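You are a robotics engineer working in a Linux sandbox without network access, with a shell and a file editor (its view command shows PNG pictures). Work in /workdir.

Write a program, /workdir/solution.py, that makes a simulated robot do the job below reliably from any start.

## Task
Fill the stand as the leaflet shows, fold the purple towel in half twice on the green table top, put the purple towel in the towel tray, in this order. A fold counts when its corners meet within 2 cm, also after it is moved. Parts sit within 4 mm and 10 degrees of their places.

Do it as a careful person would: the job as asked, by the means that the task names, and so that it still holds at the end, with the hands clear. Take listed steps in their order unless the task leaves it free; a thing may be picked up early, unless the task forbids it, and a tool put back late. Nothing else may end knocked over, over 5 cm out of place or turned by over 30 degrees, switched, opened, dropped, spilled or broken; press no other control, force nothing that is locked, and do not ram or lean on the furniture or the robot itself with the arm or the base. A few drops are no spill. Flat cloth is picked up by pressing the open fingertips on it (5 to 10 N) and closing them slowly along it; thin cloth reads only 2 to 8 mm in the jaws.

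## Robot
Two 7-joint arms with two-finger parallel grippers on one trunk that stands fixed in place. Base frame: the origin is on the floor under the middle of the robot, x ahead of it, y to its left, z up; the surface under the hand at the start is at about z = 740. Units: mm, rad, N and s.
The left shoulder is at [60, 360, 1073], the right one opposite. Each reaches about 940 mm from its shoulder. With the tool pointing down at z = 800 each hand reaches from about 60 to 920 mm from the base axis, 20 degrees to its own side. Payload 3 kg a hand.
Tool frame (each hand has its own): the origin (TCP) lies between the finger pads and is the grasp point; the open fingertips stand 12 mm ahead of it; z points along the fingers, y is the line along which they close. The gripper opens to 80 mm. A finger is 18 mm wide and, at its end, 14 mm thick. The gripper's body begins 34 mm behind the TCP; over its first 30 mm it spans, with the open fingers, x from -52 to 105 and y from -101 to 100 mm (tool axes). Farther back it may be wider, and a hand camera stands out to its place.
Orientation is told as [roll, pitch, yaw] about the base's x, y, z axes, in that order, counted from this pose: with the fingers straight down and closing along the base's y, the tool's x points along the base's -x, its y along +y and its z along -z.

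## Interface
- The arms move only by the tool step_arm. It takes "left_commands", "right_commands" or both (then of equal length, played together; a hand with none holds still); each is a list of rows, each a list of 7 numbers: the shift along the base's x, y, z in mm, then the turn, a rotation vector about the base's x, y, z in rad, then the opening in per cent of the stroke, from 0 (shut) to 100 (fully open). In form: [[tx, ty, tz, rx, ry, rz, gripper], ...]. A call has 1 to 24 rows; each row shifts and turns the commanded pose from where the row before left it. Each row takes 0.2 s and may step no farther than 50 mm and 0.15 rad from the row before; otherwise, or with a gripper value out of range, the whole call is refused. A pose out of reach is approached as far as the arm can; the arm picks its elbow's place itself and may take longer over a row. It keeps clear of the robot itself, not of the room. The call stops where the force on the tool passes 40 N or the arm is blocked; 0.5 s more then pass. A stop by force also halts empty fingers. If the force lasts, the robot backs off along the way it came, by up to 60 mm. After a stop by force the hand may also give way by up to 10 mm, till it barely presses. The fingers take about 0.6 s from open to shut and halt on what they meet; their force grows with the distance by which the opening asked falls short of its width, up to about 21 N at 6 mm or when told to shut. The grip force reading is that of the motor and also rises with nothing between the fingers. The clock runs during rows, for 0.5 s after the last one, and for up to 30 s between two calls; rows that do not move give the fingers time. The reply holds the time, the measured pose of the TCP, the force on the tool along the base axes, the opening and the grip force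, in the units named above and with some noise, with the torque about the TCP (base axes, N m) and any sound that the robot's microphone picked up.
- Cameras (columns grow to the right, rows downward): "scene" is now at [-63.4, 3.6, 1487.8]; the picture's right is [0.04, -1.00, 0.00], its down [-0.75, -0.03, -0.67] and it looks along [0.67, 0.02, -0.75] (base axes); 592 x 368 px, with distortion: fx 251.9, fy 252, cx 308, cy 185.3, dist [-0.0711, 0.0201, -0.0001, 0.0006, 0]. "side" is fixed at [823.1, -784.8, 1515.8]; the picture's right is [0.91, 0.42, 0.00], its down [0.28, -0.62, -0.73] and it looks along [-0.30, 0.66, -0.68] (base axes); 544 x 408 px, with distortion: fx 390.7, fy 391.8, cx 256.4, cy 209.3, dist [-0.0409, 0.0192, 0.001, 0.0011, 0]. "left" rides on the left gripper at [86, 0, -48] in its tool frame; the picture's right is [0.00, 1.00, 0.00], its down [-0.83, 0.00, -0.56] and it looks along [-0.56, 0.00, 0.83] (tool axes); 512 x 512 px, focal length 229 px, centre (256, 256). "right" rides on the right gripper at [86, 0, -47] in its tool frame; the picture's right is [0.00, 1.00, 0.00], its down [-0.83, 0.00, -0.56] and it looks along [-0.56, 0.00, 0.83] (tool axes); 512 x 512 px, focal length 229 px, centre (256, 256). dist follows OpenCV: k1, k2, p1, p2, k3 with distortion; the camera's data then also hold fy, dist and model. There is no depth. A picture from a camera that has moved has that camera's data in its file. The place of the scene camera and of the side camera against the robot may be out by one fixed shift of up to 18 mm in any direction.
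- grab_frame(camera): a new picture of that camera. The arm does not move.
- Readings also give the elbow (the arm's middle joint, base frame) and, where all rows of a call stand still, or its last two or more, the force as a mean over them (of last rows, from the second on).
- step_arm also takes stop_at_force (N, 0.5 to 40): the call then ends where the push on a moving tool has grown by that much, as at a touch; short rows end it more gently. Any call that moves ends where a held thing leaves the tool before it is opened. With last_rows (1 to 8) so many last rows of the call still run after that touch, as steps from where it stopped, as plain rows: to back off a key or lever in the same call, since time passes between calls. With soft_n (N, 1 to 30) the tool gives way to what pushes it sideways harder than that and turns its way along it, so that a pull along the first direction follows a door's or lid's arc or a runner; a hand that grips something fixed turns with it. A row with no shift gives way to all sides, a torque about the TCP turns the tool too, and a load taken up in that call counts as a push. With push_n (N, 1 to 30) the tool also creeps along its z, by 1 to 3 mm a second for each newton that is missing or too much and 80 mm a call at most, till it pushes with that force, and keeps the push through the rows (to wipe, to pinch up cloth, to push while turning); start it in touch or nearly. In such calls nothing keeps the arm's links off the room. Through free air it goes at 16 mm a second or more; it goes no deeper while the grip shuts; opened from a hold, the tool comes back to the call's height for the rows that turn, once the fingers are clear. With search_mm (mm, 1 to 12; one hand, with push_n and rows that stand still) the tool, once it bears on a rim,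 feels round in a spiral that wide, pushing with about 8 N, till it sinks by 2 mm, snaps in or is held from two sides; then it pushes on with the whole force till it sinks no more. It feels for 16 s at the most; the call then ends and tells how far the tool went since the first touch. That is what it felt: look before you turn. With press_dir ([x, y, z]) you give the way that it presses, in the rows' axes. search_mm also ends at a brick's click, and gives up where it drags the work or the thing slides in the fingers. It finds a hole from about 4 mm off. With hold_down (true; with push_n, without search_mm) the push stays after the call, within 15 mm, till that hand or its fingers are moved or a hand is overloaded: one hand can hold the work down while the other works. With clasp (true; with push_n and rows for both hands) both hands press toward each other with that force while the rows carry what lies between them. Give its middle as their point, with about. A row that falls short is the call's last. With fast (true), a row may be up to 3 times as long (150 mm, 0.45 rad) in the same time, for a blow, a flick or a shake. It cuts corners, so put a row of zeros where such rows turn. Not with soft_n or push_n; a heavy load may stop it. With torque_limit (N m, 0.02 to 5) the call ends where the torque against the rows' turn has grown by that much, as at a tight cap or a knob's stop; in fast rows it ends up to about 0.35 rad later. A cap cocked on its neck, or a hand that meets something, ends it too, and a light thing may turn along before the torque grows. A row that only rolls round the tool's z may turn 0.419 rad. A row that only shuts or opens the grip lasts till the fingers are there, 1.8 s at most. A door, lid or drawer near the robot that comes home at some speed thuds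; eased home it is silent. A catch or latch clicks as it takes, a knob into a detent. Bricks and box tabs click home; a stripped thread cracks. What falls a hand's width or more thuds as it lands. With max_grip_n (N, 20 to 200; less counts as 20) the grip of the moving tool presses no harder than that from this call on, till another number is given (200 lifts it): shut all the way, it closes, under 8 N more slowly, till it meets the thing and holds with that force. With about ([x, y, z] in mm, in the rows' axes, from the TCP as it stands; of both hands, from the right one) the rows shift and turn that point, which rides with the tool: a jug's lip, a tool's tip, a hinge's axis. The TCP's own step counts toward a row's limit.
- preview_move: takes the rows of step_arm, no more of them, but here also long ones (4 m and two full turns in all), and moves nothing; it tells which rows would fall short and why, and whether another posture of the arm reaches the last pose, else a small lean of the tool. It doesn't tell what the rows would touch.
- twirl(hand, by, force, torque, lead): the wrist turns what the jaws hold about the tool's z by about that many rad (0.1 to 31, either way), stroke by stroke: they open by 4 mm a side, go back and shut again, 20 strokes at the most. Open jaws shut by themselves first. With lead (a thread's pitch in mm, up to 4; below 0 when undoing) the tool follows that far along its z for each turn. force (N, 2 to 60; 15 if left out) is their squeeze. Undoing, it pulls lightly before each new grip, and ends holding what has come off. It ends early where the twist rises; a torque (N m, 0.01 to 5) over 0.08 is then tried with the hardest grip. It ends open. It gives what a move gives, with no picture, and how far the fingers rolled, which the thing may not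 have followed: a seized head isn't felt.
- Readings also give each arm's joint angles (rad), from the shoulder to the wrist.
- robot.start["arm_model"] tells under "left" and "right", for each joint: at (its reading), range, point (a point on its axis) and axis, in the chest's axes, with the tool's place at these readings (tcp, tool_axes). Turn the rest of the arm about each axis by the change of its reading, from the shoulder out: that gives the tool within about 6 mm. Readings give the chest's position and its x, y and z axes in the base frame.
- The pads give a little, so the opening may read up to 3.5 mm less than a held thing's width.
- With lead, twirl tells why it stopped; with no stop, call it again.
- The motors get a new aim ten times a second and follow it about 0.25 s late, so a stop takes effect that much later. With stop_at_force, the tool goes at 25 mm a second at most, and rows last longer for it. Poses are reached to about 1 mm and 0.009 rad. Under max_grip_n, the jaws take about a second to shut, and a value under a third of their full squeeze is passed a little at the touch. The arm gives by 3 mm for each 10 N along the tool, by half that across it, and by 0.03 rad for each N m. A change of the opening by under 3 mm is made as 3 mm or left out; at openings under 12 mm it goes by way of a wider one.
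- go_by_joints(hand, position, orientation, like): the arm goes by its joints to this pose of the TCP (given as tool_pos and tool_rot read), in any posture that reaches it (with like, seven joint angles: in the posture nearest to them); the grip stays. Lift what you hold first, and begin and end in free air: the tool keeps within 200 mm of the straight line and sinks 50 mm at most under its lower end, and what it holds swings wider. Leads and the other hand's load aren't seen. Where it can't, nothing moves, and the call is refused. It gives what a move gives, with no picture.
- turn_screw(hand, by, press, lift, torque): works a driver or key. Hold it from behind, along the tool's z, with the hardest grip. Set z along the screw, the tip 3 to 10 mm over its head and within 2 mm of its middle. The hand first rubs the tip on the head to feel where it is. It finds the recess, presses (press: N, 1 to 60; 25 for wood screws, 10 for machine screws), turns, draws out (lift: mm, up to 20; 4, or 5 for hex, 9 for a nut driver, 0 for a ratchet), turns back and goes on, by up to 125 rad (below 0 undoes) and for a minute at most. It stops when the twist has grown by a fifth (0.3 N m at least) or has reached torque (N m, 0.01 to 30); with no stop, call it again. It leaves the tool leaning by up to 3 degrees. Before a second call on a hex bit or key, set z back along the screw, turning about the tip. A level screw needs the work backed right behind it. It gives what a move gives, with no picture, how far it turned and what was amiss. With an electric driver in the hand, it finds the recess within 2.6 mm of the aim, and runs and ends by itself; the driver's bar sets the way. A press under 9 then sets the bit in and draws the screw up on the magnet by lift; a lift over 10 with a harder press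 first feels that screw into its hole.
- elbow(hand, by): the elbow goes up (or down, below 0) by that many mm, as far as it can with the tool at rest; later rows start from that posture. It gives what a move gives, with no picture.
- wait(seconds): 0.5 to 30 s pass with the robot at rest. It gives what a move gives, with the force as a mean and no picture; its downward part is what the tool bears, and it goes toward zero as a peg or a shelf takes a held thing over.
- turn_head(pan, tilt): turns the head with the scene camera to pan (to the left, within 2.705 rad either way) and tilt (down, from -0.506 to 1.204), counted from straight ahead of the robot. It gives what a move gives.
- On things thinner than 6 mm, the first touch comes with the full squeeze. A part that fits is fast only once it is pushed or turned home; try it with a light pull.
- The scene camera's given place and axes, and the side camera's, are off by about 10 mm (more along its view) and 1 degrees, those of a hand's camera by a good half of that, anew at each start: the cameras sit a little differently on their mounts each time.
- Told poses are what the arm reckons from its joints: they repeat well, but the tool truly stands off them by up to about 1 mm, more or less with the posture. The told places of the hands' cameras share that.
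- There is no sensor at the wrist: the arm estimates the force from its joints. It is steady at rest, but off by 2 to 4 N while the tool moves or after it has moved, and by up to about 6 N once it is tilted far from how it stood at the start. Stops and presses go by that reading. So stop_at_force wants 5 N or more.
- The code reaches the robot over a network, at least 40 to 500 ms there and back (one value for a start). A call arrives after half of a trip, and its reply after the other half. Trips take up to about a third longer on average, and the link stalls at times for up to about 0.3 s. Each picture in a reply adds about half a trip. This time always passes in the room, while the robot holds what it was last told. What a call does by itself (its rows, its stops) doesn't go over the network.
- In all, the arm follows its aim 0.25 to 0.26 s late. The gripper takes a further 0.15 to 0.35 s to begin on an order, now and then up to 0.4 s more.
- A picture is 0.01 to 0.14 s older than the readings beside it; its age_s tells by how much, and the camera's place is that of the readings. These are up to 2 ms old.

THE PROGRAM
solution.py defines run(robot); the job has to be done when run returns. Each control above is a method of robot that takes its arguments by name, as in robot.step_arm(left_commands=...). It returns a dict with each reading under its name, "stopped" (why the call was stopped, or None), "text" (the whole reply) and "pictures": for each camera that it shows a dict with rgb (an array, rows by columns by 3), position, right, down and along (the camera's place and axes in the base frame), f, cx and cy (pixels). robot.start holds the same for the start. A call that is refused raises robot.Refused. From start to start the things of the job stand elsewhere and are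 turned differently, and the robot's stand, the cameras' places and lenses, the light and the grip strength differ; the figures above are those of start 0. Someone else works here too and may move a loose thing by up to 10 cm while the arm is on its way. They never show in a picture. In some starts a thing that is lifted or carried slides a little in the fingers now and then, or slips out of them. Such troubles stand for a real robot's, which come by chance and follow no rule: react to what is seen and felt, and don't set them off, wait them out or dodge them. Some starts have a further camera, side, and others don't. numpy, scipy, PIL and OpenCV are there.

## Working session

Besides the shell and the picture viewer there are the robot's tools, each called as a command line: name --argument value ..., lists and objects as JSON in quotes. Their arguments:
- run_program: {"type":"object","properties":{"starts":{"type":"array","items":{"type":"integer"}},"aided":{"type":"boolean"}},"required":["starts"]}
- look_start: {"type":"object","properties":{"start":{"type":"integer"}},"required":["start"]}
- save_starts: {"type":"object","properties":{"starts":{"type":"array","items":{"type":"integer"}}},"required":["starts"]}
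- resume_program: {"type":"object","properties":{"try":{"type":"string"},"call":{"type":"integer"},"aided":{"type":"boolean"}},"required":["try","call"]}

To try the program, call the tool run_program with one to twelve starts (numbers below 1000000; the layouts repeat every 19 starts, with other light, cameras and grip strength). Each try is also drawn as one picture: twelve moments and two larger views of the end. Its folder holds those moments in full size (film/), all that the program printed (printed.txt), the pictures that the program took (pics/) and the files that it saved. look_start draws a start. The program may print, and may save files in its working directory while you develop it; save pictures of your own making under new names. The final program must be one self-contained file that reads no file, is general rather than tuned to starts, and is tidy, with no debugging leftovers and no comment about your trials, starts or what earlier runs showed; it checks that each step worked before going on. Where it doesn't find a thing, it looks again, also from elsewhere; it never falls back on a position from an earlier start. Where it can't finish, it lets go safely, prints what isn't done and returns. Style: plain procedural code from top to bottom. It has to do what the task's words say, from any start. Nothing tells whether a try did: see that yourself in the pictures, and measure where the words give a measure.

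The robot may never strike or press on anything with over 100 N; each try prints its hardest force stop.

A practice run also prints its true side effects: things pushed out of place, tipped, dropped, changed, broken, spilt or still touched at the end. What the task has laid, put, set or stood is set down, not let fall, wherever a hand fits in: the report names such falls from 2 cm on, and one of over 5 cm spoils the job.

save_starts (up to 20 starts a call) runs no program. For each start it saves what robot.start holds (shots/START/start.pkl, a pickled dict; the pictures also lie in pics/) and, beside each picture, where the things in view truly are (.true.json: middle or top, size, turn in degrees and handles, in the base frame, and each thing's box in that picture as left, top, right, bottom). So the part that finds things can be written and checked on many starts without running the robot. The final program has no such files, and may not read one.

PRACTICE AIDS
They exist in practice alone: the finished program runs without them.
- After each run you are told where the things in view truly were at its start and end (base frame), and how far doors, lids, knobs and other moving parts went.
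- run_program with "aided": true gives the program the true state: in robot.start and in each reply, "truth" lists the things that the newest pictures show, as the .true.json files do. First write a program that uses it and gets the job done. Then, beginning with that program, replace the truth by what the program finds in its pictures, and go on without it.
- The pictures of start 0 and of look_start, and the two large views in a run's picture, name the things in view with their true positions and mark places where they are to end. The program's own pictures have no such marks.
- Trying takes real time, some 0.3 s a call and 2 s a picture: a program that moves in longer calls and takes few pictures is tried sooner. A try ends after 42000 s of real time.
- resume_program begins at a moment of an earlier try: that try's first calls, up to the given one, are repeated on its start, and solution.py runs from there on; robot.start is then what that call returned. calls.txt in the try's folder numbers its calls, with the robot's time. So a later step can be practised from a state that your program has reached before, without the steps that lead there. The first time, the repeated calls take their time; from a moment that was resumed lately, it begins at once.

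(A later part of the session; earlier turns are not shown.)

```bash
cd /workdir && cat src/p4_spread.py
```

```text
# ---------------------------------------------------------------- seeing the towel

TOWEL_LENGTH, TOWEL_WIDTH = 457.0, 274.0
DIAGONAL = float(np.hypot(TOWEL_LENGTH, TOWEL_WIDTH))
STRIP, PACKET = (136.0, 452.0), (138.0, 228.0)
CELL = 2.0
SPACING = 3.0


def even_outline(points):
    """A closed line as evenly spaced points, counterclockwise."""
    points = gaussian_filter1d(points, 1.0, axis=0, mode="wrap")
    points = points if cv2.contourArea(points.astype(np.float32), True) > 0 else points[::-1]
    points = np.vstack([points, points[:1]])
    lengths = np.r_[0, np.cumsum(np.linalg.norm(np.diff(points, axis=0), axis=1))]
    marks = np.arange(0, lengths[-1], SPACING)
    return np.c_[np.interp(marks, lengths, points[:, 0]), np.interp(marks, lengths, points[:, 1])]


def fit_line(points):
    """The direction of the best line, from the first point to the last, and the scatter about it."""
    _, spread, directions = np.linalg.svd(points - points.mean(axis=0))
    return directions[0] * np.sign(directions[0] @ (points[-1] - points[0])), spread[1] / np.sqrt(len(points))


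def outline_corners(outline, cloth):
    """Where the outline juts out: the tip, its angle and legs, the way inward and how unlike a flat corner it is."""
    back, ahead = np.roll(outline, 12, axis=0) - outline, np.roll(outline, -12, axis=0) - outline
    angles = (np.arctan2(back[:, 1], back[:, 0]) - np.arctan2(ahead[:, 1], ahead[:, 0])) % (2 * np.pi)
    corners = []
    for index in np.flatnonzero((angles == minimum_filter1d(angles, 21, mode="wrap")) & (angles < 2.4)):
        legs, scatter = zip(*(fit_line(np.take(outline, index + way * np.arange(3, 24), axis=0, mode="wrap"))
                              for way in (1, -1)))
        near = cloth[np.linalg.norm(cloth - outline[index], axis=1) < 60]
        corners.append(SimpleNamespace(tip=outline[index], angle=angles[index], legs=legs,
                                       inward=unit(near.mean(axis=0) - outline[index]),
                                       flaw=abs(legs[0] @ legs[1]) / 0.3 + max(scatter) / 3))
    return corners


def towel_shape(scene, views, z=TABLE + 4):
    """What the views show of the towel from above, at this height; None where they show none."""
    (x0, y0), (x1, y1) = scene.table
    xs, ys = np.arange(x0 - 40, x1, CELL), np.arange(y0, y1, CELL)
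    cells = lattice(xs, ys).reshape(len(xs), len(ys), 2)
    tint = np.fmin.reduce([sample(view, view.tone[..., :2].min(axis=2), at_height(cells, z)) for view in views])
    patch = binary_fill_holes(largest_patch(tint > 0.24))
    if patch.sum() * CELL ** 2 < 5000:
        return None
    fine = cv2.resize(patch.astype(np.uint8) * 255, None, fx=4, fy=4, interpolation=cv2.INTER_LINEAR) > 127
    border = max(cv2.findContours(fine.astype(np.uint8), cv2.RETR_EXTERNAL, cv2.CHAIN_APPROX_NONE)[0], key=len)
    outline = even_outline(cells[0, 0] + CELL * (border[::4, 0, ::-1] - 1.5) / 4)
    cloth = cells[patch]
    place, half = best_rectangle(outline)
    return SimpleNamespace(views=views, outline=outline, cloth=cloth, middle=cloth.mean(axis=0), place=place,
                           size=2 * half, area=len(cloth) * CELL ** 2, corners=outline_corners(outline, cloth),
                           whole=np.isfinite(tint[binary_dilation(patch)]).all())


def best_rectangle(outline):
    """The rectangle that fits the outline: its place, with y along its length, and its half sizes."""
    middle, sizes, degrees = cv2.minAreaRect(outline.astype(np.float32))
    yaw = near_angle(np.radians(degrees) + (np.pi / 2 if sizes[0] > sizes[1] else 0), 0.0, np.pi)
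    fit = least_squares(lambda v: np.max(np.abs(turned(outline - v[:2], -v[2])) - v[3:], axis=1),
                        [*middle, yaw, min(sizes) / 2, max(sizes) / 2], loss="soft_l1", x_scale=[1, 1, 0.01, 1, 1])
    return fit.x[:3], fit.x[3:]


def rectangle_corners(towel):
    """The outline's four corners: near and far at its right end, near and far at its left end."""
    corners = []
    for along, across in lattice([-1, 1], [-1, 1]):
        index = np.argmax(towel.outline @ turned((across, along), towel.place[2]))
        legs = [np.take(towel.outline, index + way * np.arange(3, 12), axis=0, mode="wrap") for way in (1, -1)]
        local = [turned(leg - towel.place[:2], -towel.place[2]) for leg in legs]
        side, end = local if along * across < 0 else local[::-1]
        corners.append(placed((side[:, 0].mean(), end[:, 1].mean()), towel.place))
    return np.reshape(corners, (2, 2, 2))


def raggedness(towel):
    """How far the outline and its rectangle lie from each other at the worst."""
    local, half = turned(towel.outline - towel.place[:2], -towel.place[2]), towel.size / 2
    at_corners = np.linalg.norm(local - lattice([-1, 1], [-1, 1])[:, None] * half, axis=2).min(axis=1)
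    return max(np.abs(np.max(np.abs(local) - half, axis=1)).max(), at_corners.max())


def lies_flat(towel):
    return np.abs(towel.size - (TOWEL_WIDTH, TOWEL_LENGTH)).max() < 10 and raggedness(towel) < 12


def edge_share(towel, start, end):
    """The share of the line between two points along which an edge of the cloth shows."""
    across = np.arange(-20, 21, 2.0)[:, None] * heading(bearing(end - start) + np.pi / 2)
    probes = at_height(np.linspace(start, end, 36)[3:-3, None] + across, TABLE + 8)
    values = np.array([sample(view, view.tone[..., 2], probes) for view in towel.views])
    return np.mean(np.any(np.abs(values[..., 2:] - values[..., :-2]) > 0.07, axis=(0, 2)))


def within_reach(hand, pose):
    """The pose, shifted toward the shoulder or away from it as far as the arm needs."""
    for _ in range(40):
        outward = pose[:2] - shoulder(hand)[:2]
        if reach_margin(hand, pose) < 10:
            pose = shifted(pose, 10 * unit(outward) * np.sign(400 - np.linalg.norm(outward)))
    return pose


def see_towel(bot, scene, z=TABLE + 4):
    """Look at the towel from above with both hands."""
    views = []
    for shift in (0, 0, -120, 120):
        middle = scene.towel[:, :2].mean(axis=0) if len(scene.towel) else np.array([520.0, -50.0])
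        spots = {hand: middle + (60 + shift, 170 * SIDE[hand]) for hand in HANDS}
        goals = {hand: within_reach(hand, pose_at(spots[hand], 1110, 0.0, 0.3)) for hand in HANDS}
        if not travel(bot, goals, opening=STROKE):
            park(bot, HANDS)
            travel(bot, goals, opening=STROKE)
        views += [look(bot, hand) for hand in HANDS]
        towel = towel_shape(scene, views, z)
        scene.towel = at_height(towel.cloth[::40], TABLE + 10) if towel else np.zeros((0, 3))
        if towel and towel.whole:
            follow_furnishings(scene, views)
            return towel
    raise Unfinished("the towel was not found")


# ---------------------------------------------------------------- handling cloth

TOUCH = TABLE + 15
PINCH_GAP = 42.0
FOLD_GAP = 48.0
CLOSING_STEP = 3.6
HEM = PINCH_GAP / 2 + 10
INSET = 22.0
LEAN, STEEP_LEAN = 0.28, 0.44
STILL = np.zeros(2)


def holding(bot):
    """The hands that have something between their shut fingers."""
    return [hand for hand in HANDS if not bot.opening[hand] and finger_gap(bot, hand) > 1.2]


def pinch(bot, poses, gap=PINCH_GAP, inward=STILL):
    """Press the open fingertips on the cloth and close them along it; the one that lies inward stays in place."""
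    if not travel(bot, {hand: raised(pose, 25) for hand, pose in poses.items()}, opening=gap):
        return
    move(bot, poses, step=5, stop_at_force=7, max_grip_n=200)
    set_fingers(bot, poses, [gap] * 5, push_n=8)
    while gap > 0 and not set_fingers(bot, poses, [*np.arange(gap - CLOSING_STEP, 5, -CLOSING_STEP), 0],
                                      inward * CLOSING_STEP / 2, push_n=8):
        gap = min(gap - 2 * CLOSING_STEP, max(finger_gap(bot, hand) for hand in poses))
    set_fingers(bot, poses, [0])


def take_hold(bot, scene, poses, inward):
    """Pinch with each hand; tells whether all hold cloth.

    A hand that gets several layers pinches again more narrowly; one that gets none goes farther inward.
    """
    points = obstacles(scene)
    for deeper, gap, turn in ((0, PINCH_GAP, 0.0), (4, 30.0, 0.0), (10, 50.0, 0.0), (22, 58.0, 0.5)):
        tries = {hand: shifted(pose, deeper * inward[hand]) + [0, 0, 0, turn * SIDE[hand], 0, 0]
                 for hand, pose in poses.items() if hand not in holding(bot)}
        if tries and hands_fit(tries, points, 5, gap):
            pinch(bot, tries, gap)
            move(bot, {hand: raised(tool_pose(bot, hand), 15) for hand in tries})
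            overfull = [hand for hand in tries if not deeper and finger_gap(bot, hand) > 7.2]
            if overfull:
                release(bot, overfull)
    return set(poses) <= set(holding(bot))


def release(bot, hands, forward=STILL, gap=PINCH_GAP, draw_back=25.0):
    """Open the fingers, with the rear one staying in place, and lift them off the cloth."""
    if not set_fingers(bot, hands, np.linspace(4, gap + 8, 5)[1:], forward * (gap / 2 - 4) / 4):
        set_fingers(bot, hands, [gap + 8])
    poses = {hand: tool_pose(bot, hand) for hand in hands}
    backs = {hand: pose - np.r_[draw_back * tool_axes(pose)[:, 2], 0, 0, 0] for hand, pose in poses.items()}
    move(bot, {hand: [back, at_level(back, max(back[2], TRAVEL))] for hand, back in backs.items()}, step=30)


def give_up_hold(bot):
    """Lower what the hands still hold until it bears on something, and open them."""
    poses = {hand: tool_pose(bot, hand) for hand in holding(bot)}
    if poses:
        lows = {hand: pose_at(pose, min(pose[2], TABLE + 140), pose[3]) for hand, pose in poses.items()}
        move(bot, lows, step=30)
        move(bot, {hand: at_level(pose, TABLE + 30) for hand, pose in lows.items()}, step=5, stop_at_force=7)
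    shut = [hand for hand in HANDS if not bot.opening[hand]]
    if shut:
        release(bot, shut, gap=min(max(PINCH_GAP, *(finger_gap(bot, hand) for hand in shut)), STROKE - 8))


def drape_way(end, forward, hang, drag=55.0):
    """The poses that lay cloth, which hangs this far down from the hand, by drawing it forward to the end."""
    run = hang + drag - (end[2] - TABLE)
    stations = ((run + drag, hang + 24), (run, hang), (run - 60, hang - 25), (run - 110, hang - 60))
    return np.array([at_level(shifted(end, -back * forward), TABLE + height) for back, height in stations] + [end])


def roll_toward(pose, way):
    """The sign of the roll that points the fingers this way."""
    return np.sign(heading(pose[3] + np.pi / 2) @ way)


def edge_poses(mat, across, span, z, lean=LEAN):
    """Both hands on a line along the mat, closing across it, with their cameras outward."""
    return {hand: pose_at(placed((across, SIDE[hand] * span / 2), mat), z, mat[2] - SIDE[hand] * np.pi / 2, lean)
            for hand in HANDS}


def hands_fit(poses, points, room, gap=PINCH_GAP):
    return all(can_take(hand, pose) and clearance(pose, gap, points) > room for hand, pose in poses.items())


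def ways_fit(ways, points, room, gap=PINCH_GAP):
    return all(hands_fit({hand: pose}, points, room, gap) for hand in ways for pose in ways[hand])


def choose_mat(scene, width, near_length, far_length, workable):
    """A roomy, workable place for a towel of this size, with y along its near and its far side."""
    points = obstacles(scene)
    plan_view = points[np.unique(np.round(points[:, :2] / 12), axis=0, return_index=True)[1], :2]
    corners = np.array([(-width, near_length), (-width, -near_length), (width, far_length), (width, -far_length)]) / 2
    front, back = max(scene.table[0, 0], 235), scene.table[1, 0]

    def rate(spots, yaw):
        local = turned(plan_view, -yaw) - turned(spots, -yaw)[:, None]
        length = (near_length + far_length) / 2 + (far_length - near_length) * local[..., 0] / width
        room = np.maximum(np.abs(local[..., 0]) - width / 2, np.abs(local[..., 1]) - length / 2).min(axis=1)
        tips = spots[:, None] + turned(corners, yaw)
        off_shoulders = np.linalg.norm(np.abs(tips) - shoulder("left")[:2], axis=2) - 250
        room = np.minimum(room, np.min([tips[..., 0] - front, back - tips[..., 0], off_shoulders], axis=(0, 2)))
        worth = (np.minimum(room, 35) + 2 * np.minimum(room, 10) - 20 * abs(yaw)
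                 - 0.07 * np.linalg.norm(spots - (front + 190, 0), axis=1))
        return [(value, np.r_[spot, yaw]) for value, spot in zip(worth, spots)]

    def best(options):
        mats = (mat for _, mat in sorted(options, key=lambda option: -option[0])[:2500])
        return next((mat for mat in mats if workable(mat, points)), None)

    spots = lattice(np.arange(front + width / 2, min(front + 400, 760), 15), np.arange(-210, 211, 15))
    rough = best([option for yaw in np.radians(np.arange(-30, 31, 10)) for option in rate(spots, yaw)])
    if rough is None:
        raise Unfinished("there is no room for the towel")
    return best([option for turn in (-0.09, 0, 0.09) for option in rate(spots_round(rough, 24, 3), rough[2] + turn)])


# ---------------------------------------------------------------- spreading the towel

EDGE_SPAN, DIAGONAL_SPAN = TOWEL_LENGTH - 2 * INSET, DIAGONAL - 70
LAST_HEIGHT, LAST_ROLL = 45.0, 0.5


def span_of(bot):
    return np.linalg.norm(tool_pose(bot, "left")[:3] - tool_pose(bot, "right")[:3])


def spreading_ways(mat, lead, span):
    """Ways that lay the hanging towel forward (lead 1) or backward (-1) on the mat.

    At their end the fingers point ahead, so that the hem beyond them isn't tucked under.
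    """
    forward, ways = lead * heading(mat[2]), {}
    for hand, end in edge_poses(mat, lead * (TOWEL_WIDTH / 2 - HEM - 12), span, TABLE + LAST_HEIGHT).items():
        way = drape_way(end, forward, TOWEL_WIDTH - HEM + 20)
        way = np.insert(way, 4, 0.4 * way[3] + 0.6 * way[4], axis=0)
        way[4:, 5] = LAST_ROLL * roll_toward(end, forward)
        ways[hand] = [within_reach(hand, pose) for pose in way[:-1]] + [way[-1]]
    return ways


def lay_between_hands(bot, mat, lead, longest):
    """Draw the towel taut between both hands, hanging free, and lay it down."""
    def starts(span):
        return {hand: way[0] for hand, way in spreading_ways(mat, lead, span).items()}

    poses = {hand: tool_pose(bot, hand) for hand in HANDS}
    move(bot, {hand: [at_level((3 * poses[hand] + start) / 4, max(poses[hand][2], TABLE + 170)), start]
               for hand, start in starts(min(span_of(bot), longest) - 8).items()}, step=30)
    taut = len(holding(bot)) < 2 or not move(bot, starts(longest), step=2.5, stop_at_force=6)
    ways = spreading_ways(mat, lead, span_of(bot) - 8 * taut)
    for stage in (slice(None), slice(-2, None)):
        if move(bot, {hand: way[stage] for hand, way in ways.items()}, step=22):
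            release(bot, HANDS, lead * heading(mat[2]))
            return


def corner_pose(scene, hand, spot, yaw, turns=(0, 0.3, -0.3, 0.6, -0.6)):
    """A pose to pinch at the spot with about this yaw that keeps clear of other things; None if there is none."""
    points = obstacles(scene)
    tries = [pose_at(spot, TOUCH, wrist_yaw(hand, spot, yaw + turn), lean)
             for turn in turns for lean in (LEAN, 0.0, STEEP_LEAN)]
    return next((pose for pose in tries if hands_fit({hand: pose}, points, 10)), None)


def tip_pose(scene, hand, corner):
    """A pose to pinch across a corner, if it can be with the camera toward the tip."""
    return corner_pose(scene, hand, corner.tip + 40 * corner.inward, bearing(corner.inward),
                       (0, 0.4, -0.4, 0.8, -0.8, np.pi, np.pi + 0.5, np.pi - 0.5))


def plan_edges(scene, towel):
    """Pairs of corners that look like the ends of a long edge, with the poses to pinch them."""
    plans = []
    for right, left in permutations(towel.corners, 2):
        chord = left.tip - right.tip
        distance, along = np.linalg.norm(chord), unit(chord)
        flat = [corner for corner, way in ((right, along), (left, -along))
                if corner.flaw < 1.4 and max(leg @ way for leg in corner.legs) > 0.97]
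        if not (flat and along[1] > 0.55 and -75 < distance - TOWEL_LENGTH < 25):
            continue
        forward = turned(along, -np.pi / 2)
        lead = -np.sign(flat[0].inward @ forward)
        corners, poses = {"left": left, "right": right}, {}
        for hand, corner in corners.items():
            square = -SIDE[hand] * INSET * along - lead * HEM * forward
            spot = corner.tip + (square if corner.flaw < 1.4 else 40 * corner.inward)
            poses[hand] = corner_pose(scene, hand, spot, bearing(-SIDE[hand] * along))
        if all(pose is not None for pose in poses.values()):
            worth = 3 * edge_share(towel, right.tip, left.tip) + len(flat) - abs(distance - TOWEL_LENGTH) / 60
            plans.append(SimpleNamespace(worth=worth, poses=poses, lead=lead,
                                         inward={hand: corner.inward for hand, corner in corners.items()}))
    return plans


def lay_by_edge(bot, scene, plan):
    """Take the towel by the ends of a long edge and lay it open."""
    def workable(mat, points):
        lines = (edge_poses(mat, across, EDGE_SPAN, TOUCH) for across in np.array([-1, 0, 1]) * (TOWEL_WIDTH / 2 - HEM))
        return (all(hands_fit(line, points, 6) for line in lines)
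                and ways_fit(spreading_ways(mat, plan.lead, EDGE_SPAN), points, 5))

    mat = choose_mat(scene, TOWEL_WIDTH, TOWEL_LENGTH, TOWEL_LENGTH, workable)
    if take_hold(bot, scene, plan.poses, plan.inward):
        scene.towel = at_height(mat[None, :2], TABLE)
        lay_between_hands(bot, mat, plan.lead, EDGE_SPAN)


def take_corner(bot, scene, corners):
    """Pinch the first of the corners that a hand can get at; returns that hand, or None."""
    for corner in corners:
        for hand in HANDS if corner.tip[1] > 60 else HANDS[::-1]:
            pose = tip_pose(scene, hand, corner)
            if pose is not None:
                park(bot, [OTHER[hand]])
                return hand if take_hold(bot, scene, {hand: pose}, {hand: corner.inward}) else None
    raise Unfinished("no corner of the towel is in reach")


def trail(bot, hand, mat, hang, last_height):
    """Hang the towel from the hand and lower it along the mat, so that its lowest tip trails; returns the way forward."""
    forward, now = SIDE[hand] * heading(mat[2] + np.pi / 2), tool_pose(bot, hand)
    way = drape_way(pose_at(mat[:2] + 130 * forward, TABLE + last_height, mat[2] - SIDE[hand] * np.pi / 2), forward, hang)
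    way += within_reach(hand, way[0]) - way[0]
    move(bot, {hand: [raised(now, 80), at_level((now + way[0]) / 2, TABLE + 400), way[0]]}, step=30)
    move(bot, {hand: way[1:]}, step=22)
    return forward


def hindmost(corners, forward):
    return sorted(corners, key=lambda corner: corner.tip @ forward + 25 * corner.angle)


def take_trailing_tip(bot, scene, hand, forward):
    """Pinch the tip that trails behind the other hand, if it lies far enough behind."""
    held = tool_pose(bot, OTHER[hand])
    over_tip = pose_at(held[:2] - 280 * forward, TABLE + 220, wrist_yaw(hand, held, held[3] + np.pi))
    if not travel(bot, {hand: within_reach(hand, over_tip)}, opening=STROKE):
        return False
    lying = towel_shape(scene, [look(bot, hand)], TABLE + 8)
    for corner in hindmost(lying.corners if lying else [], forward):
        pose = tip_pose(scene, hand, corner)
        if (held[:2] - corner.tip) @ forward > 145 and pose is not None:
            return take_hold(bot, scene, {hand: pose}, {hand: corner.inward})
    return False


def lay_by_diagonal(bot, scene, towel):
    """Take the towel by two opposite corners and lay it down.

    Wherever it hangs from, its lowest tip is a true corner; if it hangs short, that tip is taken instead.
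    """
    mat = choose_mat(scene, TOWEL_WIDTH, DIAGONAL, DIAGONAL - 140,
                     lambda mat, points: ways_fit(spreading_ways(mat, -1, DIAGONAL_SPAN), points, 10))
    corners = sorted(towel.corners, key=lambda corner: 15 * corner.angle - np.linalg.norm(corner.tip - towel.middle)
                     - corner.tip @ scene.loose_corner)
    for _ in range(3):
        hand = take_corner(bot, scene, corners)
        if not hand:
            return
        scene.towel = at_height(mat[None, :2], TABLE)
        forward = trail(bot, hand, mat, DIAGONAL - 25, 290)
        if hand not in holding(bot):
            return
        if take_trailing_tip(bot, scene, OTHER[hand], forward):
            lay_between_hands(bot, mat, -1, DIAGONAL_SPAN)
            return
        park(bot, [OTHER[hand]])
        trail(bot, hand, mat, 330, 45)
        give_up_hold(bot)
        corners = hindmost(see_towel(bot, scene).corners, forward)


def hem_poses(scene, towel):
    """Both hands on the middles of the flat towel's short hems; None if they don't fit there."""
    right, left = rectangle_corners(towel).mean(axis=1)
    line, span = np.r_[(right + left) / 2, bearing(left - right) - np.pi / 2], np.linalg.norm(left - right) - 2 * INSET
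    tries = [edge_poses(line, 0, span, TOUCH, lean) for lean in (LEAN, STEEP_LEAN)]
    return next((poses for poses in tries if hands_fit(poses, obstacles(scene), 6, FOLD_GAP)), None)


def spread_towel(bot, scene):
    """Lift and lay the towel by its corners until it lies flat, with room to fold it.

    Held by two opposite corners it comes to lie folded along the diagonal, which shows the ends of a long edge.
    Held by those it comes to lie open. The long edges take turns, which draws out the pleats that a pinch leaves.
    """
    best_share, idle, last_lead = 0.0, 0, 0
    while bot.reply["t"] < TIME_LIMIT:
        towel = see_towel(bot, scene)
        if lies_flat(towel) and hem_poses(scene, towel):
            return towel
        share = towel.area / (TOWEL_LENGTH * TOWEL_WIDTH)
        best_share, idle = (share, 0) if share > best_share + 0.04 else (best_share, idle + 1)
        plans = plan_edges(scene, towel) if idle < (2 if best_share < 0.8 else 8) else []
        if plans:
            plan = max(plans, key=lambda plan: plan.worth - 1.6 * (plan.lead == last_lead))
            lay_by_edge(bot, scene, plan)
            last_lead = plan.lead
        else:
            lay_by_diagonal(bot, scene, towel)
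            best_share, last_lead = 0.0, 0
        give_up_hold(bot)
        scene.loose_corner = np.zeros(2)
    raise Unfinished("the towel could not be spread")
```

```bash
cd /workdir && cat src/dev.py src/exp.py; cat t22.py; cat cyc.py; ls; ls -d runs/* tries/* 2>/dev/null | tail -5
```

```text
# ======== dev tail
import os as _os, time as _time, pickle as _pickle, traceback as _tb, functools as _ft
np.set_printoptions(precision=2, suppress=True, linewidth=200)
_D = dict(t0=_time.time(), t=0.0, pics=[], truth={}, depth=0, n=0)
_TRY, _START = (int(v) for v in _os.path.basename(_os.getcwd()).split('_start')) if '_start' in _os.getcwd() else (0, 0)
def log(*a):
    with open("log.txt", "a") as f: print(f"[{_D['n']}] {_D['t']:.0f}/{_time.time()-_D['t0']:.0f}", "  " * _D['depth'], *a, file=f)
def _truth(r):
    for x in r.get('truth') or []:
        if 'centre' in x or x['name'] not in _D['truth']: _D['truth'][x['name']] = x
class _Proxy:
    def __init__(s, r): s._r = r; s.start = r.start; s.Refused = r.Refused; _truth(r.start); _D['t'] = r.start['t']
    def __getattr__(s, name):
        def call(**k):
            _D['n'] += 1
            if _D['t'] > globals().get('_CAP', 1e9): raise RuntimeError('time cap')
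            try: r = getattr(s._r, name)(**k)
            except s._r.Refused as e:
                log('REFUSED', name, str(e)[:200]); raise
            _truth(r); _D['t'] = r.get('t', _D['t'])
            if name == 'grab_frame':
                _D['pics'].append(dict(hand=k['camera'], pic=r['pictures'][k['camera']], truth=r.get('truth'), n=_D['n'], gap=_D.get('gap', {}).get(k['camera'], 80),
                                       reply={a:b for a,b in _D['bot'].reply.items() if a not in ('pictures','truth','arm_model')}, mount=_D['bot'].mount_error.get(k['camera']) if 'bot' in _D else None))
                log('pic', len(_D['pics']) - 1, k['camera'])
            elif name == 'preview_move':
                if 'short' in r['text']: log('preview', r['text'][:220])
            else:
                _D['gap'] = {h: r[h + '_finger_gap'] for h in HANDS}
                hs = [h for h in HANDS if h + '_commands' in k or k.get('hand') == h]
                extra = {a: b for a, b in k.items() if 'commands' not in a and name == 'step_arm'}
                log('.', name if name != 'step_arm' else len(k[hs[0] + '_commands']), extra or '', *[f"{h[0]} {r[h+'_tool_pos']} {np.array(r[h+'_tool_rot'])[::-1]} F{r[h+'_contact_force']} g{r[h+'_finger_gap']}" for h in hs], ('STOP ' + r['stopped'][:150]) if r.get('stopped') else '',
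                    *['NOTE ' + l[:260] for l in r['text'].split('\n') if l and not r.get('stopped') and not l.startswith(('t:', 'left_', 'right_', 'chest', 'head', 'left joints', 'right joints'))])
            return r
        return call
def _short(v):
    if isinstance(v, SimpleNamespace):
        if hasattr(v, 'name'): return v.name
        if hasattr(v, 'robot') or hasattr(v, 'parts') or hasattr(v, 'rgb') or hasattr(v, 'points') or hasattr(v, 'cloth'): return ''
        return '{' + ' '.join(f'{a}={_short(b)}' for a, b in vars(v).items()) + '}'
    if isinstance(v, np.ndarray): return str(v) if v.size <= 12 else f'<{v.shape}>'
    if isinstance(v, (list, tuple)): return '(' + ' '.join(_short(x) for x in v[:6]) + ')'
    if isinstance(v, dict): return '{' + ' '.join(f'{a}:{_short(b)}' for a, b in v.items()) + '}'
    if isinstance(v, float): return f'{v:.2f}'
    return str(v)
def _trace(*names):
    for name in names:
        if name not in globals(): continue
        def wrap(f, name=name):
            def g(*a, **k):
                log('>', name, *[_short(x) for x in a]); _D['depth'] += 1
                try: r = f(*a, **k)
                finally: _D['depth'] -= 1
                log('<', name, _short(r)); return r
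            return g
        globals()[name] = wrap(globals()[name])
def _result(*names):
    for name in names:
        if name not in globals(): continue
        def wrap(f, name=name):
            def g(*a, **k):
                t = _time.process_time(); r = f(*a, **k); log('=', name, _short(r), f'{_time.process_time()-t:.1f}s'); return r
            return g
        globals()[name] = wrap(globals()[name])
_NAMES = {'stand': 'guest stand', 'tray': 'towel tray', 'beaker': 'guest beaker', 'shampoo': 'small shampoo bottle', 'bath foam': 'small bath foam bottle', 'lotion': 'small lotion bottle', 'soap': 'guest soap'}
def _check(name, things):
    f = globals()[name]
    def g(*a, **k):
        r = f(*a, **k)
        for th in things(*a):
            t = _D['truth'].get(_NAMES.get(th.name))
            if t and th.place is not None: log('   err', th.name, th.place[:2] - t['centre'][:2], round(float(np.degrees(near_angle(th.place[2] - np.radians(t['yaw']), 0, np.pi))), 1), 'z', t['foot_top_z'], 'tilt', t['tilt'])
        return r
    globals()[name] = g
_check('look_round', lambda b, s: [s.stand, s.tray, *s.parts]); _check('inspect_part', lambda b, s, p, *a: [p]); _check('measure_stand', lambda b, s, p: [s.stand])
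def _towel():
    t = _D['truth'].get('purple towel')
    if t: log('   TOWEL', [[int(v) for v in c] for c in t['own_corners']], 'open', t['lies_open'], 'top', t['top_z'])
_shape = towel_shape
def towel_shape(*a, **k):
    r = _shape(*a, **k); _towel()
    if r:
        log('   seen', round(r.area), [(c.tip.round().astype(int).tolist(), round(float(c.angle), 1), round(float(c.flaw), 1)) for c in r.corners])
        log('   rect', r.place, r.size, round(float(raggedness(r)), 1))
    return r
_trace('spread_towel', 'pinch', 'take_hold', 'lay_between_hands', 'take_corner', 'take_trailing_tip', 'lay_by_edge', 'lay_by_diagonal', 'trail', 'release', 'fold_lengthwise', 'fold_crosswise', 'carry_to_tray', 'lay_layers', 'give_up_hold')
_result('folds_shown', 'lies_in_tray', 'sits_in_stand', 'choose_mat', 'plan_edges', 'edge_share', 'note_place')
_trace('look_round', 'seat_part', 'pick_part', 'insert_part', 'set_down', 'inspect_part', 'find_mouth', 'found_on_stand')
_result('find', 'fit_edges', 'calibrate', 'choose_move', 'find_table')
_begin = begin
def begin(robot):
    bot, scene = _begin(robot); _D['bot'], _D['scene'] = bot, scene; return bot, scene
_run = run
def run(robot):
    try: (globals().get('dev_run') or _run)(_Proxy(robot))
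    except Exception as e: log(_tb.format_exc()); print(repr(e) if 'time cap' in str(e) else _tb.format_exc()[-600:])
    finally:
        log('mount', _D['bot'].mount_error if 'bot' in _D else '')
        _pickle.dump(_D['pics'], open('pics.pkl', 'wb'))

SKEW = (0.15, 0.24)[_START % 2]
def _true_local(corner, sides):
    t = _D['truth'].get('purple towel')
    if not t: return ''
    C = np.array(t['own_corners'], float); C = C[np.argsort(-C[:, 2], kind='stable')]
    return f"{((C[:, :2] - corner) @ sides.T).round().astype(int).tolist()} z {(C[:, 2] - TABLE).astype(int).tolist()} MAX {pdist(C[:, :2]).max():.1f}"
_result('top_tip', 'felt_height', 'bottom_tip')
_cm, _ot, _ld = corners_meet, outer_tips, look_down
def outer_tips(*a):
    r = _ot(*a); log('= outer_tips', r.tolist()); return r
def look_down(bot, scene, hand, target, yaws):
    v = _ld(bot, scene, hand, target, yaws)
    if hand == 'right':
        if v: _D['pics'][-1].update(tag='aslant' if len(yaws) == 5 else 'above', **_D['cinfo'])
        else: log('   NO SHOT', len(yaws))
    return v
def corners_meet(bot, scene, packet):
    sides = loose_sides(scene, packet); corner = packet.place[:2] + (packet.size / 2 - 4) @ sides; intray = lies_in_tray(scene, packet)
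    _D['cinfo'] = dict(corner=corner, sides=sides, intray=intray)
    log('   CHECK', int(intray), _true_local(corner, sides))
    r = _cm(bot, scene, packet); log('   VERDICT', r, _true_local(corner, sides))
    if not _D['truth']: return r
    globals()['_CAP'] = 1000
    floor = TRAY_FLOOR if intray else TABLE
    poses = low_poses(corner, sides, floor)
    for k in range(3 if intray else 1):
        v = look_from(bot, scene, 'right', poses[3 * k:3 * k + 3] if intray else poses)
        if v:
            _D['pics'][-1].update(tag='low', back=k, **_D['cinfo']); bottom_tip(v, corner, sides, floor + 3); log('   LOW', k, _true_local(corner, sides))
        else: log('   NO LOW', k)
    if intray and _D['t'] > _CAP - 330: raise RuntimeError('time cap')
    return not intray
_sp = spread_towel
def spread_towel(*a):
    if _D['truth']: globals()['_CAP'] = 1000
    return _sp(*a)
exec(open('/workdir/fake.py').read())
F=Fake(); bot,scene=restore(_Proxy(F)); bot.table_tone={'left':np.array([-.15,-.18,4.97]),'right':np.array([-.13,-.2,4.93])}
F.k=48; F.held=4; t=spread_towel(bot,scene); print(fold_lengthwise(bot,scene,t),scene.loose_corner)
F.k=53; t=see_towel(bot,scene,TABLE+7); print(folds_shown(t),fold_crosswise(bot,scene,t),scene.loose_corner)
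F.k=58; t=see_towel(bot,scene,TABLE+12); F.held=0; print(corners_meet(bot,scene,t)); F.held=12; print(carry_to_tray(bot,scene,t),scene.loose_corner)
F.k=64; F.held=0; t=see_towel(bot,scene,TABLE+16); print(folds_shown(t),lies_in_tray(scene,t),corners_meet(bot,scene,t),_D['t'])
import re,glob
for f in sorted(glob.glob('runs/051_start*/log.txt')):
    out=[]
    for l in open(f):
        m=re.match(r'\[(\d+)\] (\d+)/(\d+)\s+(.*)',l)
        if not m: continue
        n,t,r,s=m.groups()
        for k,c in (('> spread_towel','S'),('> fold_l','L'),('> fold_c','C'),('> carry','T'),('> lay_by_diag','d'),('> lay_by_edge','e')):
            if s.startswith(k): out.append(c+(t if c.isupper() else ''))
    print(f[14:17],' '.join(out),'end',t,'real',r)
build.sh
cal1.py
col.py
cr.py
cs.pkl
cs.py
ct.py
cv_.py
cyc.py
dv.py
ev.py
f1.py
f1d.py
f1w.py
fake.py
fe.py
full.py
fv.sh
hg.py
lg.sh
lib0.py
lv.py
lv2.py
lw.pkl
lw.py
m1.py
mc.py
mc2.py
mc3.py
mc4.py
mkstate.py
mont.py
off.py
pics
pk.py
pv.py
pv2.py
runs
seq.py
shots
sl.sh
solution.py
src
src_ctx10a
src_ctx11a
src_ctx12a
src_ctx13a
src_ctx14a
src_ctx7
src_ctx9a
src_old
start0
t1.py
t10.py
t11.py
t12.py
t13.py
t14.py
t15.py
t16.py
t17.py
t18.py
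t19.py
t2.py
t20.py
t21.py
t22.py
t3.py
t4.py
t5.py
t6.py
t7.py
t8.py
t9.py
th.pkl
th.py
tp.py
tv.py
tw.py
v
runs/051_start219
runs/051_start220
runs/051_start221
runs/051_start222
runs/051_start223
```

```bash
cd /workdir && cp -r src src_ctx15a && python3 cyc.py && grep -n "fold_crosswise" -A14 runs/051_start212/log.txt | cut -c1-330 | head -70
```

```text
212 S179 d e L312 C347 S381 d e e L603 C641 S673 d d end 1001 real 8576
213 S186 d e e e e L440 C480 T543 S618 d e L749 C785 T848 end 920 real 6990
214 S206 d e e L385 C423 T489 S563 d e e d e e d end 1001 real 8028
215 S184 d e e e L405 S440 e e d e e L711 C748 T808 end 886 real 6877
216 S176 d e L294 C327 T384 S453 d e e d e e d d e end 1001 real 8908
217 S199 d d e L393 C424 T486 S559 d e e L723 C764 T825 end 897 real 6489
218 S212 d e e L381 C414 T474 S541 d d e e e L799 C834 T893 end 972 real 7082
219 S202 d e e e L437 C476 T544 S636 d e e L842 C880 T946 end 1001 real 7461
220 S172 d e e e e L419 C458 T514 S584 d d e e d d e end 1004 real 8712
221 S160 d d e e e e L481 C514 T573 S645 d d end 1000 real 9113
222 S417 d d e e L671 C708 T785 end 870 real 5255
223 S208 d e e e e L472 C514 T577 S616 d e e e e L874 C911 T973 end 1003 real 8295
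482:[180] 347/2113  > fold_crosswise   
483-[181] 351/2120    . 12  r [360.8, -538.8, 1090.2] [0.01 0.   0.  ] F[0.6, 1.3, -0.4] g80.1 
484-[181] 351/2120    > pinch  {left:[499.57 224.05 758.    -0.01   0.    -0.12]} 50.00 [-0.01 -1.  ]
485-[182] 354/2128      . 10  l [499.1, 224.2, 783.3] [-0.01 -0.   -0.12] F[0.7, -0.5, 0.4] g50.1 
486-[183] 356/2139      . 7 {'stop_at_force': 7, 'max_grip_n': 200} l [499.6, 224.2, 758.3] [-0.01  0.01 -0.12] F[0.6, 1.7, 3.0] g50.1 
487-[184] 357/2156      . 5 {'push_n': 8} l [499.5, 224.2, 756.7] [-0.01  0.   -0.12] F[-0.7, 1.6, 9.0] g50.1 
488-[185] 360/2195      . 13 {'push_n': 8} l [500.5, 201.3, 757.6] [-0.01  0.   -0.13] F[-1.1, 3.3, 8.9] g11.5 
489-[186] 361/2204      . 1  l [500.4, 201.2, 757.6] [-0.01  0.   -0.13] F[-0.7, 2.7, 8.5] g11.5 
490-[186] 361/2204    < pinch None
491-[187] 366/2265    . 24  l [499.2, -34.7, 908.9] [-0.01  0.    0.28] F[-1.4, -0.9, -1.2] g9.0  NOTE left hand out of reach, approached as far as the arm can: row 18 (row 18: joint 1 at its end (1 is at the shoulder); short by 15.0 mm and 0.087 rad)
492:[187] 366/2265  < fold_crosswise True
493-[187] 366/2265  > give_up_hold 
494-[188] 367/2284    . 5  l [498.8, -34.9, 880.2] [-0.01  0.    0.  ] F[-0.4, 0.5, 1.8] g8.7 
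495-[189] 373/2355    . 24 {'stop_at_force': 7} l [499.7, -35.0, 772.8] [-0.02 -0.   -0.  ] F[-0.3, 2.6, 7.0] g9.0 
496-[189] 373/2355    > release  (left)
497-[190] 376/2402      . 4  l [500.2, -34.3, 775.6] [-0.02 -0.   -0.01] F[0.4, 0.8, 1.9] g49.8 
498-[191] 378/2422      . 6  l [499.2, -34.1, 869.8] [-0.02 -0.   -0.  ] F[1.0, 0.3, -2.1] g50.1 
499-[191] 378/2422    < release None
500-[191] 378/2422  < give_up_hold None
501-[192] 381/2429  . 10  l [544.7, 67.7, 1109.8] [0.   0.3  0.01] F[2.2, -0.5, 0.2] g80.1 r [543.7, -271.3, 1109.1] [-0.   0.3  0. ] F[-1.3, -0.3, -0.4] g80.1 
502-[193] 381/2430  pic 45 left
503-[194] 381/2432  pic 46 right
504-[194] 381/2432     TOWEL [[555, -26, 776], [534, -20, 765], [543, -218, 743], [551, -226, 746]] open 0.3 top 799.0
505-[194] 381/2432     seen 36100 [([413, -217], 1.6, 0.5), ([548, -223], 1.7, 0.4), ([568, 25], 1.9, 0.7), ([430, 30], 1.8, 0.3)]
506-[194] 381/2432     rect [492.05 -94.48  -0.07] [140.03 257.3 ] 6.5
--
690:[283] 641/5115  > fold_crosswise   
691-[284] 645/5123    . 12  r [359.9, -539.6, 1089.4] [0. 0. 0.] F[0.9, 1.7, -2.1] g80.1 
692-[284] 645/5123    > pinch  {left:[496.03 224.95 758.     0.     0.    -0.12]} 50.00 [ 0. -1.]
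693-[285] 647/5129      . 10  l [496.0, 225.1, 783.0] [-0.    0.   -0.12] F[0.1, 0.3, 0.8] g49.8 
694-[286] 649/5138      . 7 {'stop_at_force': 7, 'max_grip_n': 200} l [496.0, 224.8, 758.7] [ 0.01  0.   -0.12] F[0.1, 0.5, 4.0] g49.6 
695-[287] 651/5150      . 5 {'push_n': 8} l [496.2, 224.5, 757.9] [ 0.01  0.   -0.12] F[-1.8, 1.5, 7.7] g49.6 
696-[288] 654/5187      . 13 {'push_n': 8} l [496.9, 202.2, 758.0] [ 0.01  0.   -0.12] F[-1.3, 1.7, 8.9] g8.1 
697-[289] 655/5197      . 1  l [496.7, 202.0, 758.0] [ 0.01 -0.   -0.12] F[-0.8, 2.0, 8.9] g8.1 
698-[289] 655/5197    < pinch None
699-[290] 659/5255    . 24  l [498.2, -33.6, 908.9] [-0.01  0.    0.28] F[-0.2, 0.4, 0.0] g6.4  NOTE left hand out of reach, approached as far as the arm can: row 18 (row 18: joint 1 at its end (1 is at the shoulder); short by 13.0 mm and 0.07 rad)
700:[290] 659/5255  < fold_crosswise True
701-[290] 659/5255  > give_up_hold 
702-[291] 661/5273    . 5  l [497.8, -34.7, 880.2] [-0.01  0.    0.  ] F[0.8, -0.2, 1.0] g6.2 
703-[292] 666/5326    . 24 {'stop_at_force': 7} l [498.6, -33.1, 780.0] [-0.  0. -0.] F[-0.4, 1.5, 7.1] g6.4 STOP stopped in row 23 (left hand): the force on the tool changed by as much as was asked; the commanded pose now lies on the row's line, as far along as t
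704-[292] 666/5326    > release  (left)
705-[293] 668/5352      . 4  l [499.1, -33.3, 780.2] [-0.  0. -0.] F[-1.0, -0.8, 2.5] g50.4 
706-[294] 670/5362      . 6  l [497.7, -33.7, 873.6] [-0.  0. -0.] F[0.2, -0.2, 0.4] g50.4 
707-[294] 670/5362    < release None
708-[294] 670/5362  < give_up_hold None
709-[295] 673/5368  . 10  l [545.0, 70.0, 1110.0] [-0.01  0.3   0.  ] F[-1.4, 0.3, 1.0] g80.1 r [544.5, -269.1, 1110.1] [0.  0.3 0. ] F[-2.0, -0.9, -1.9] g80.1 
710-[296] 673/5370  pic 58 left
711-[297] 673/5372  pic 59 right
712-[297] 673/5372     TOWEL [[557, -28, 767], [542, -15, 766], [544, -216, 743], [551, -222, 747]] open 0.29 top 803.0
713-[297] 673/5372     seen 34628 [([412, -212], 1.7, 0.4), ([547, -220], 1.8, 0.2), ([565, 13], 2.0, 0.7), ([433, 24], 1.9, 0.7)]
714-[297] 673/5372     rect [490.23 -96.73  -0.07] [140.   246.28] 9.6
```

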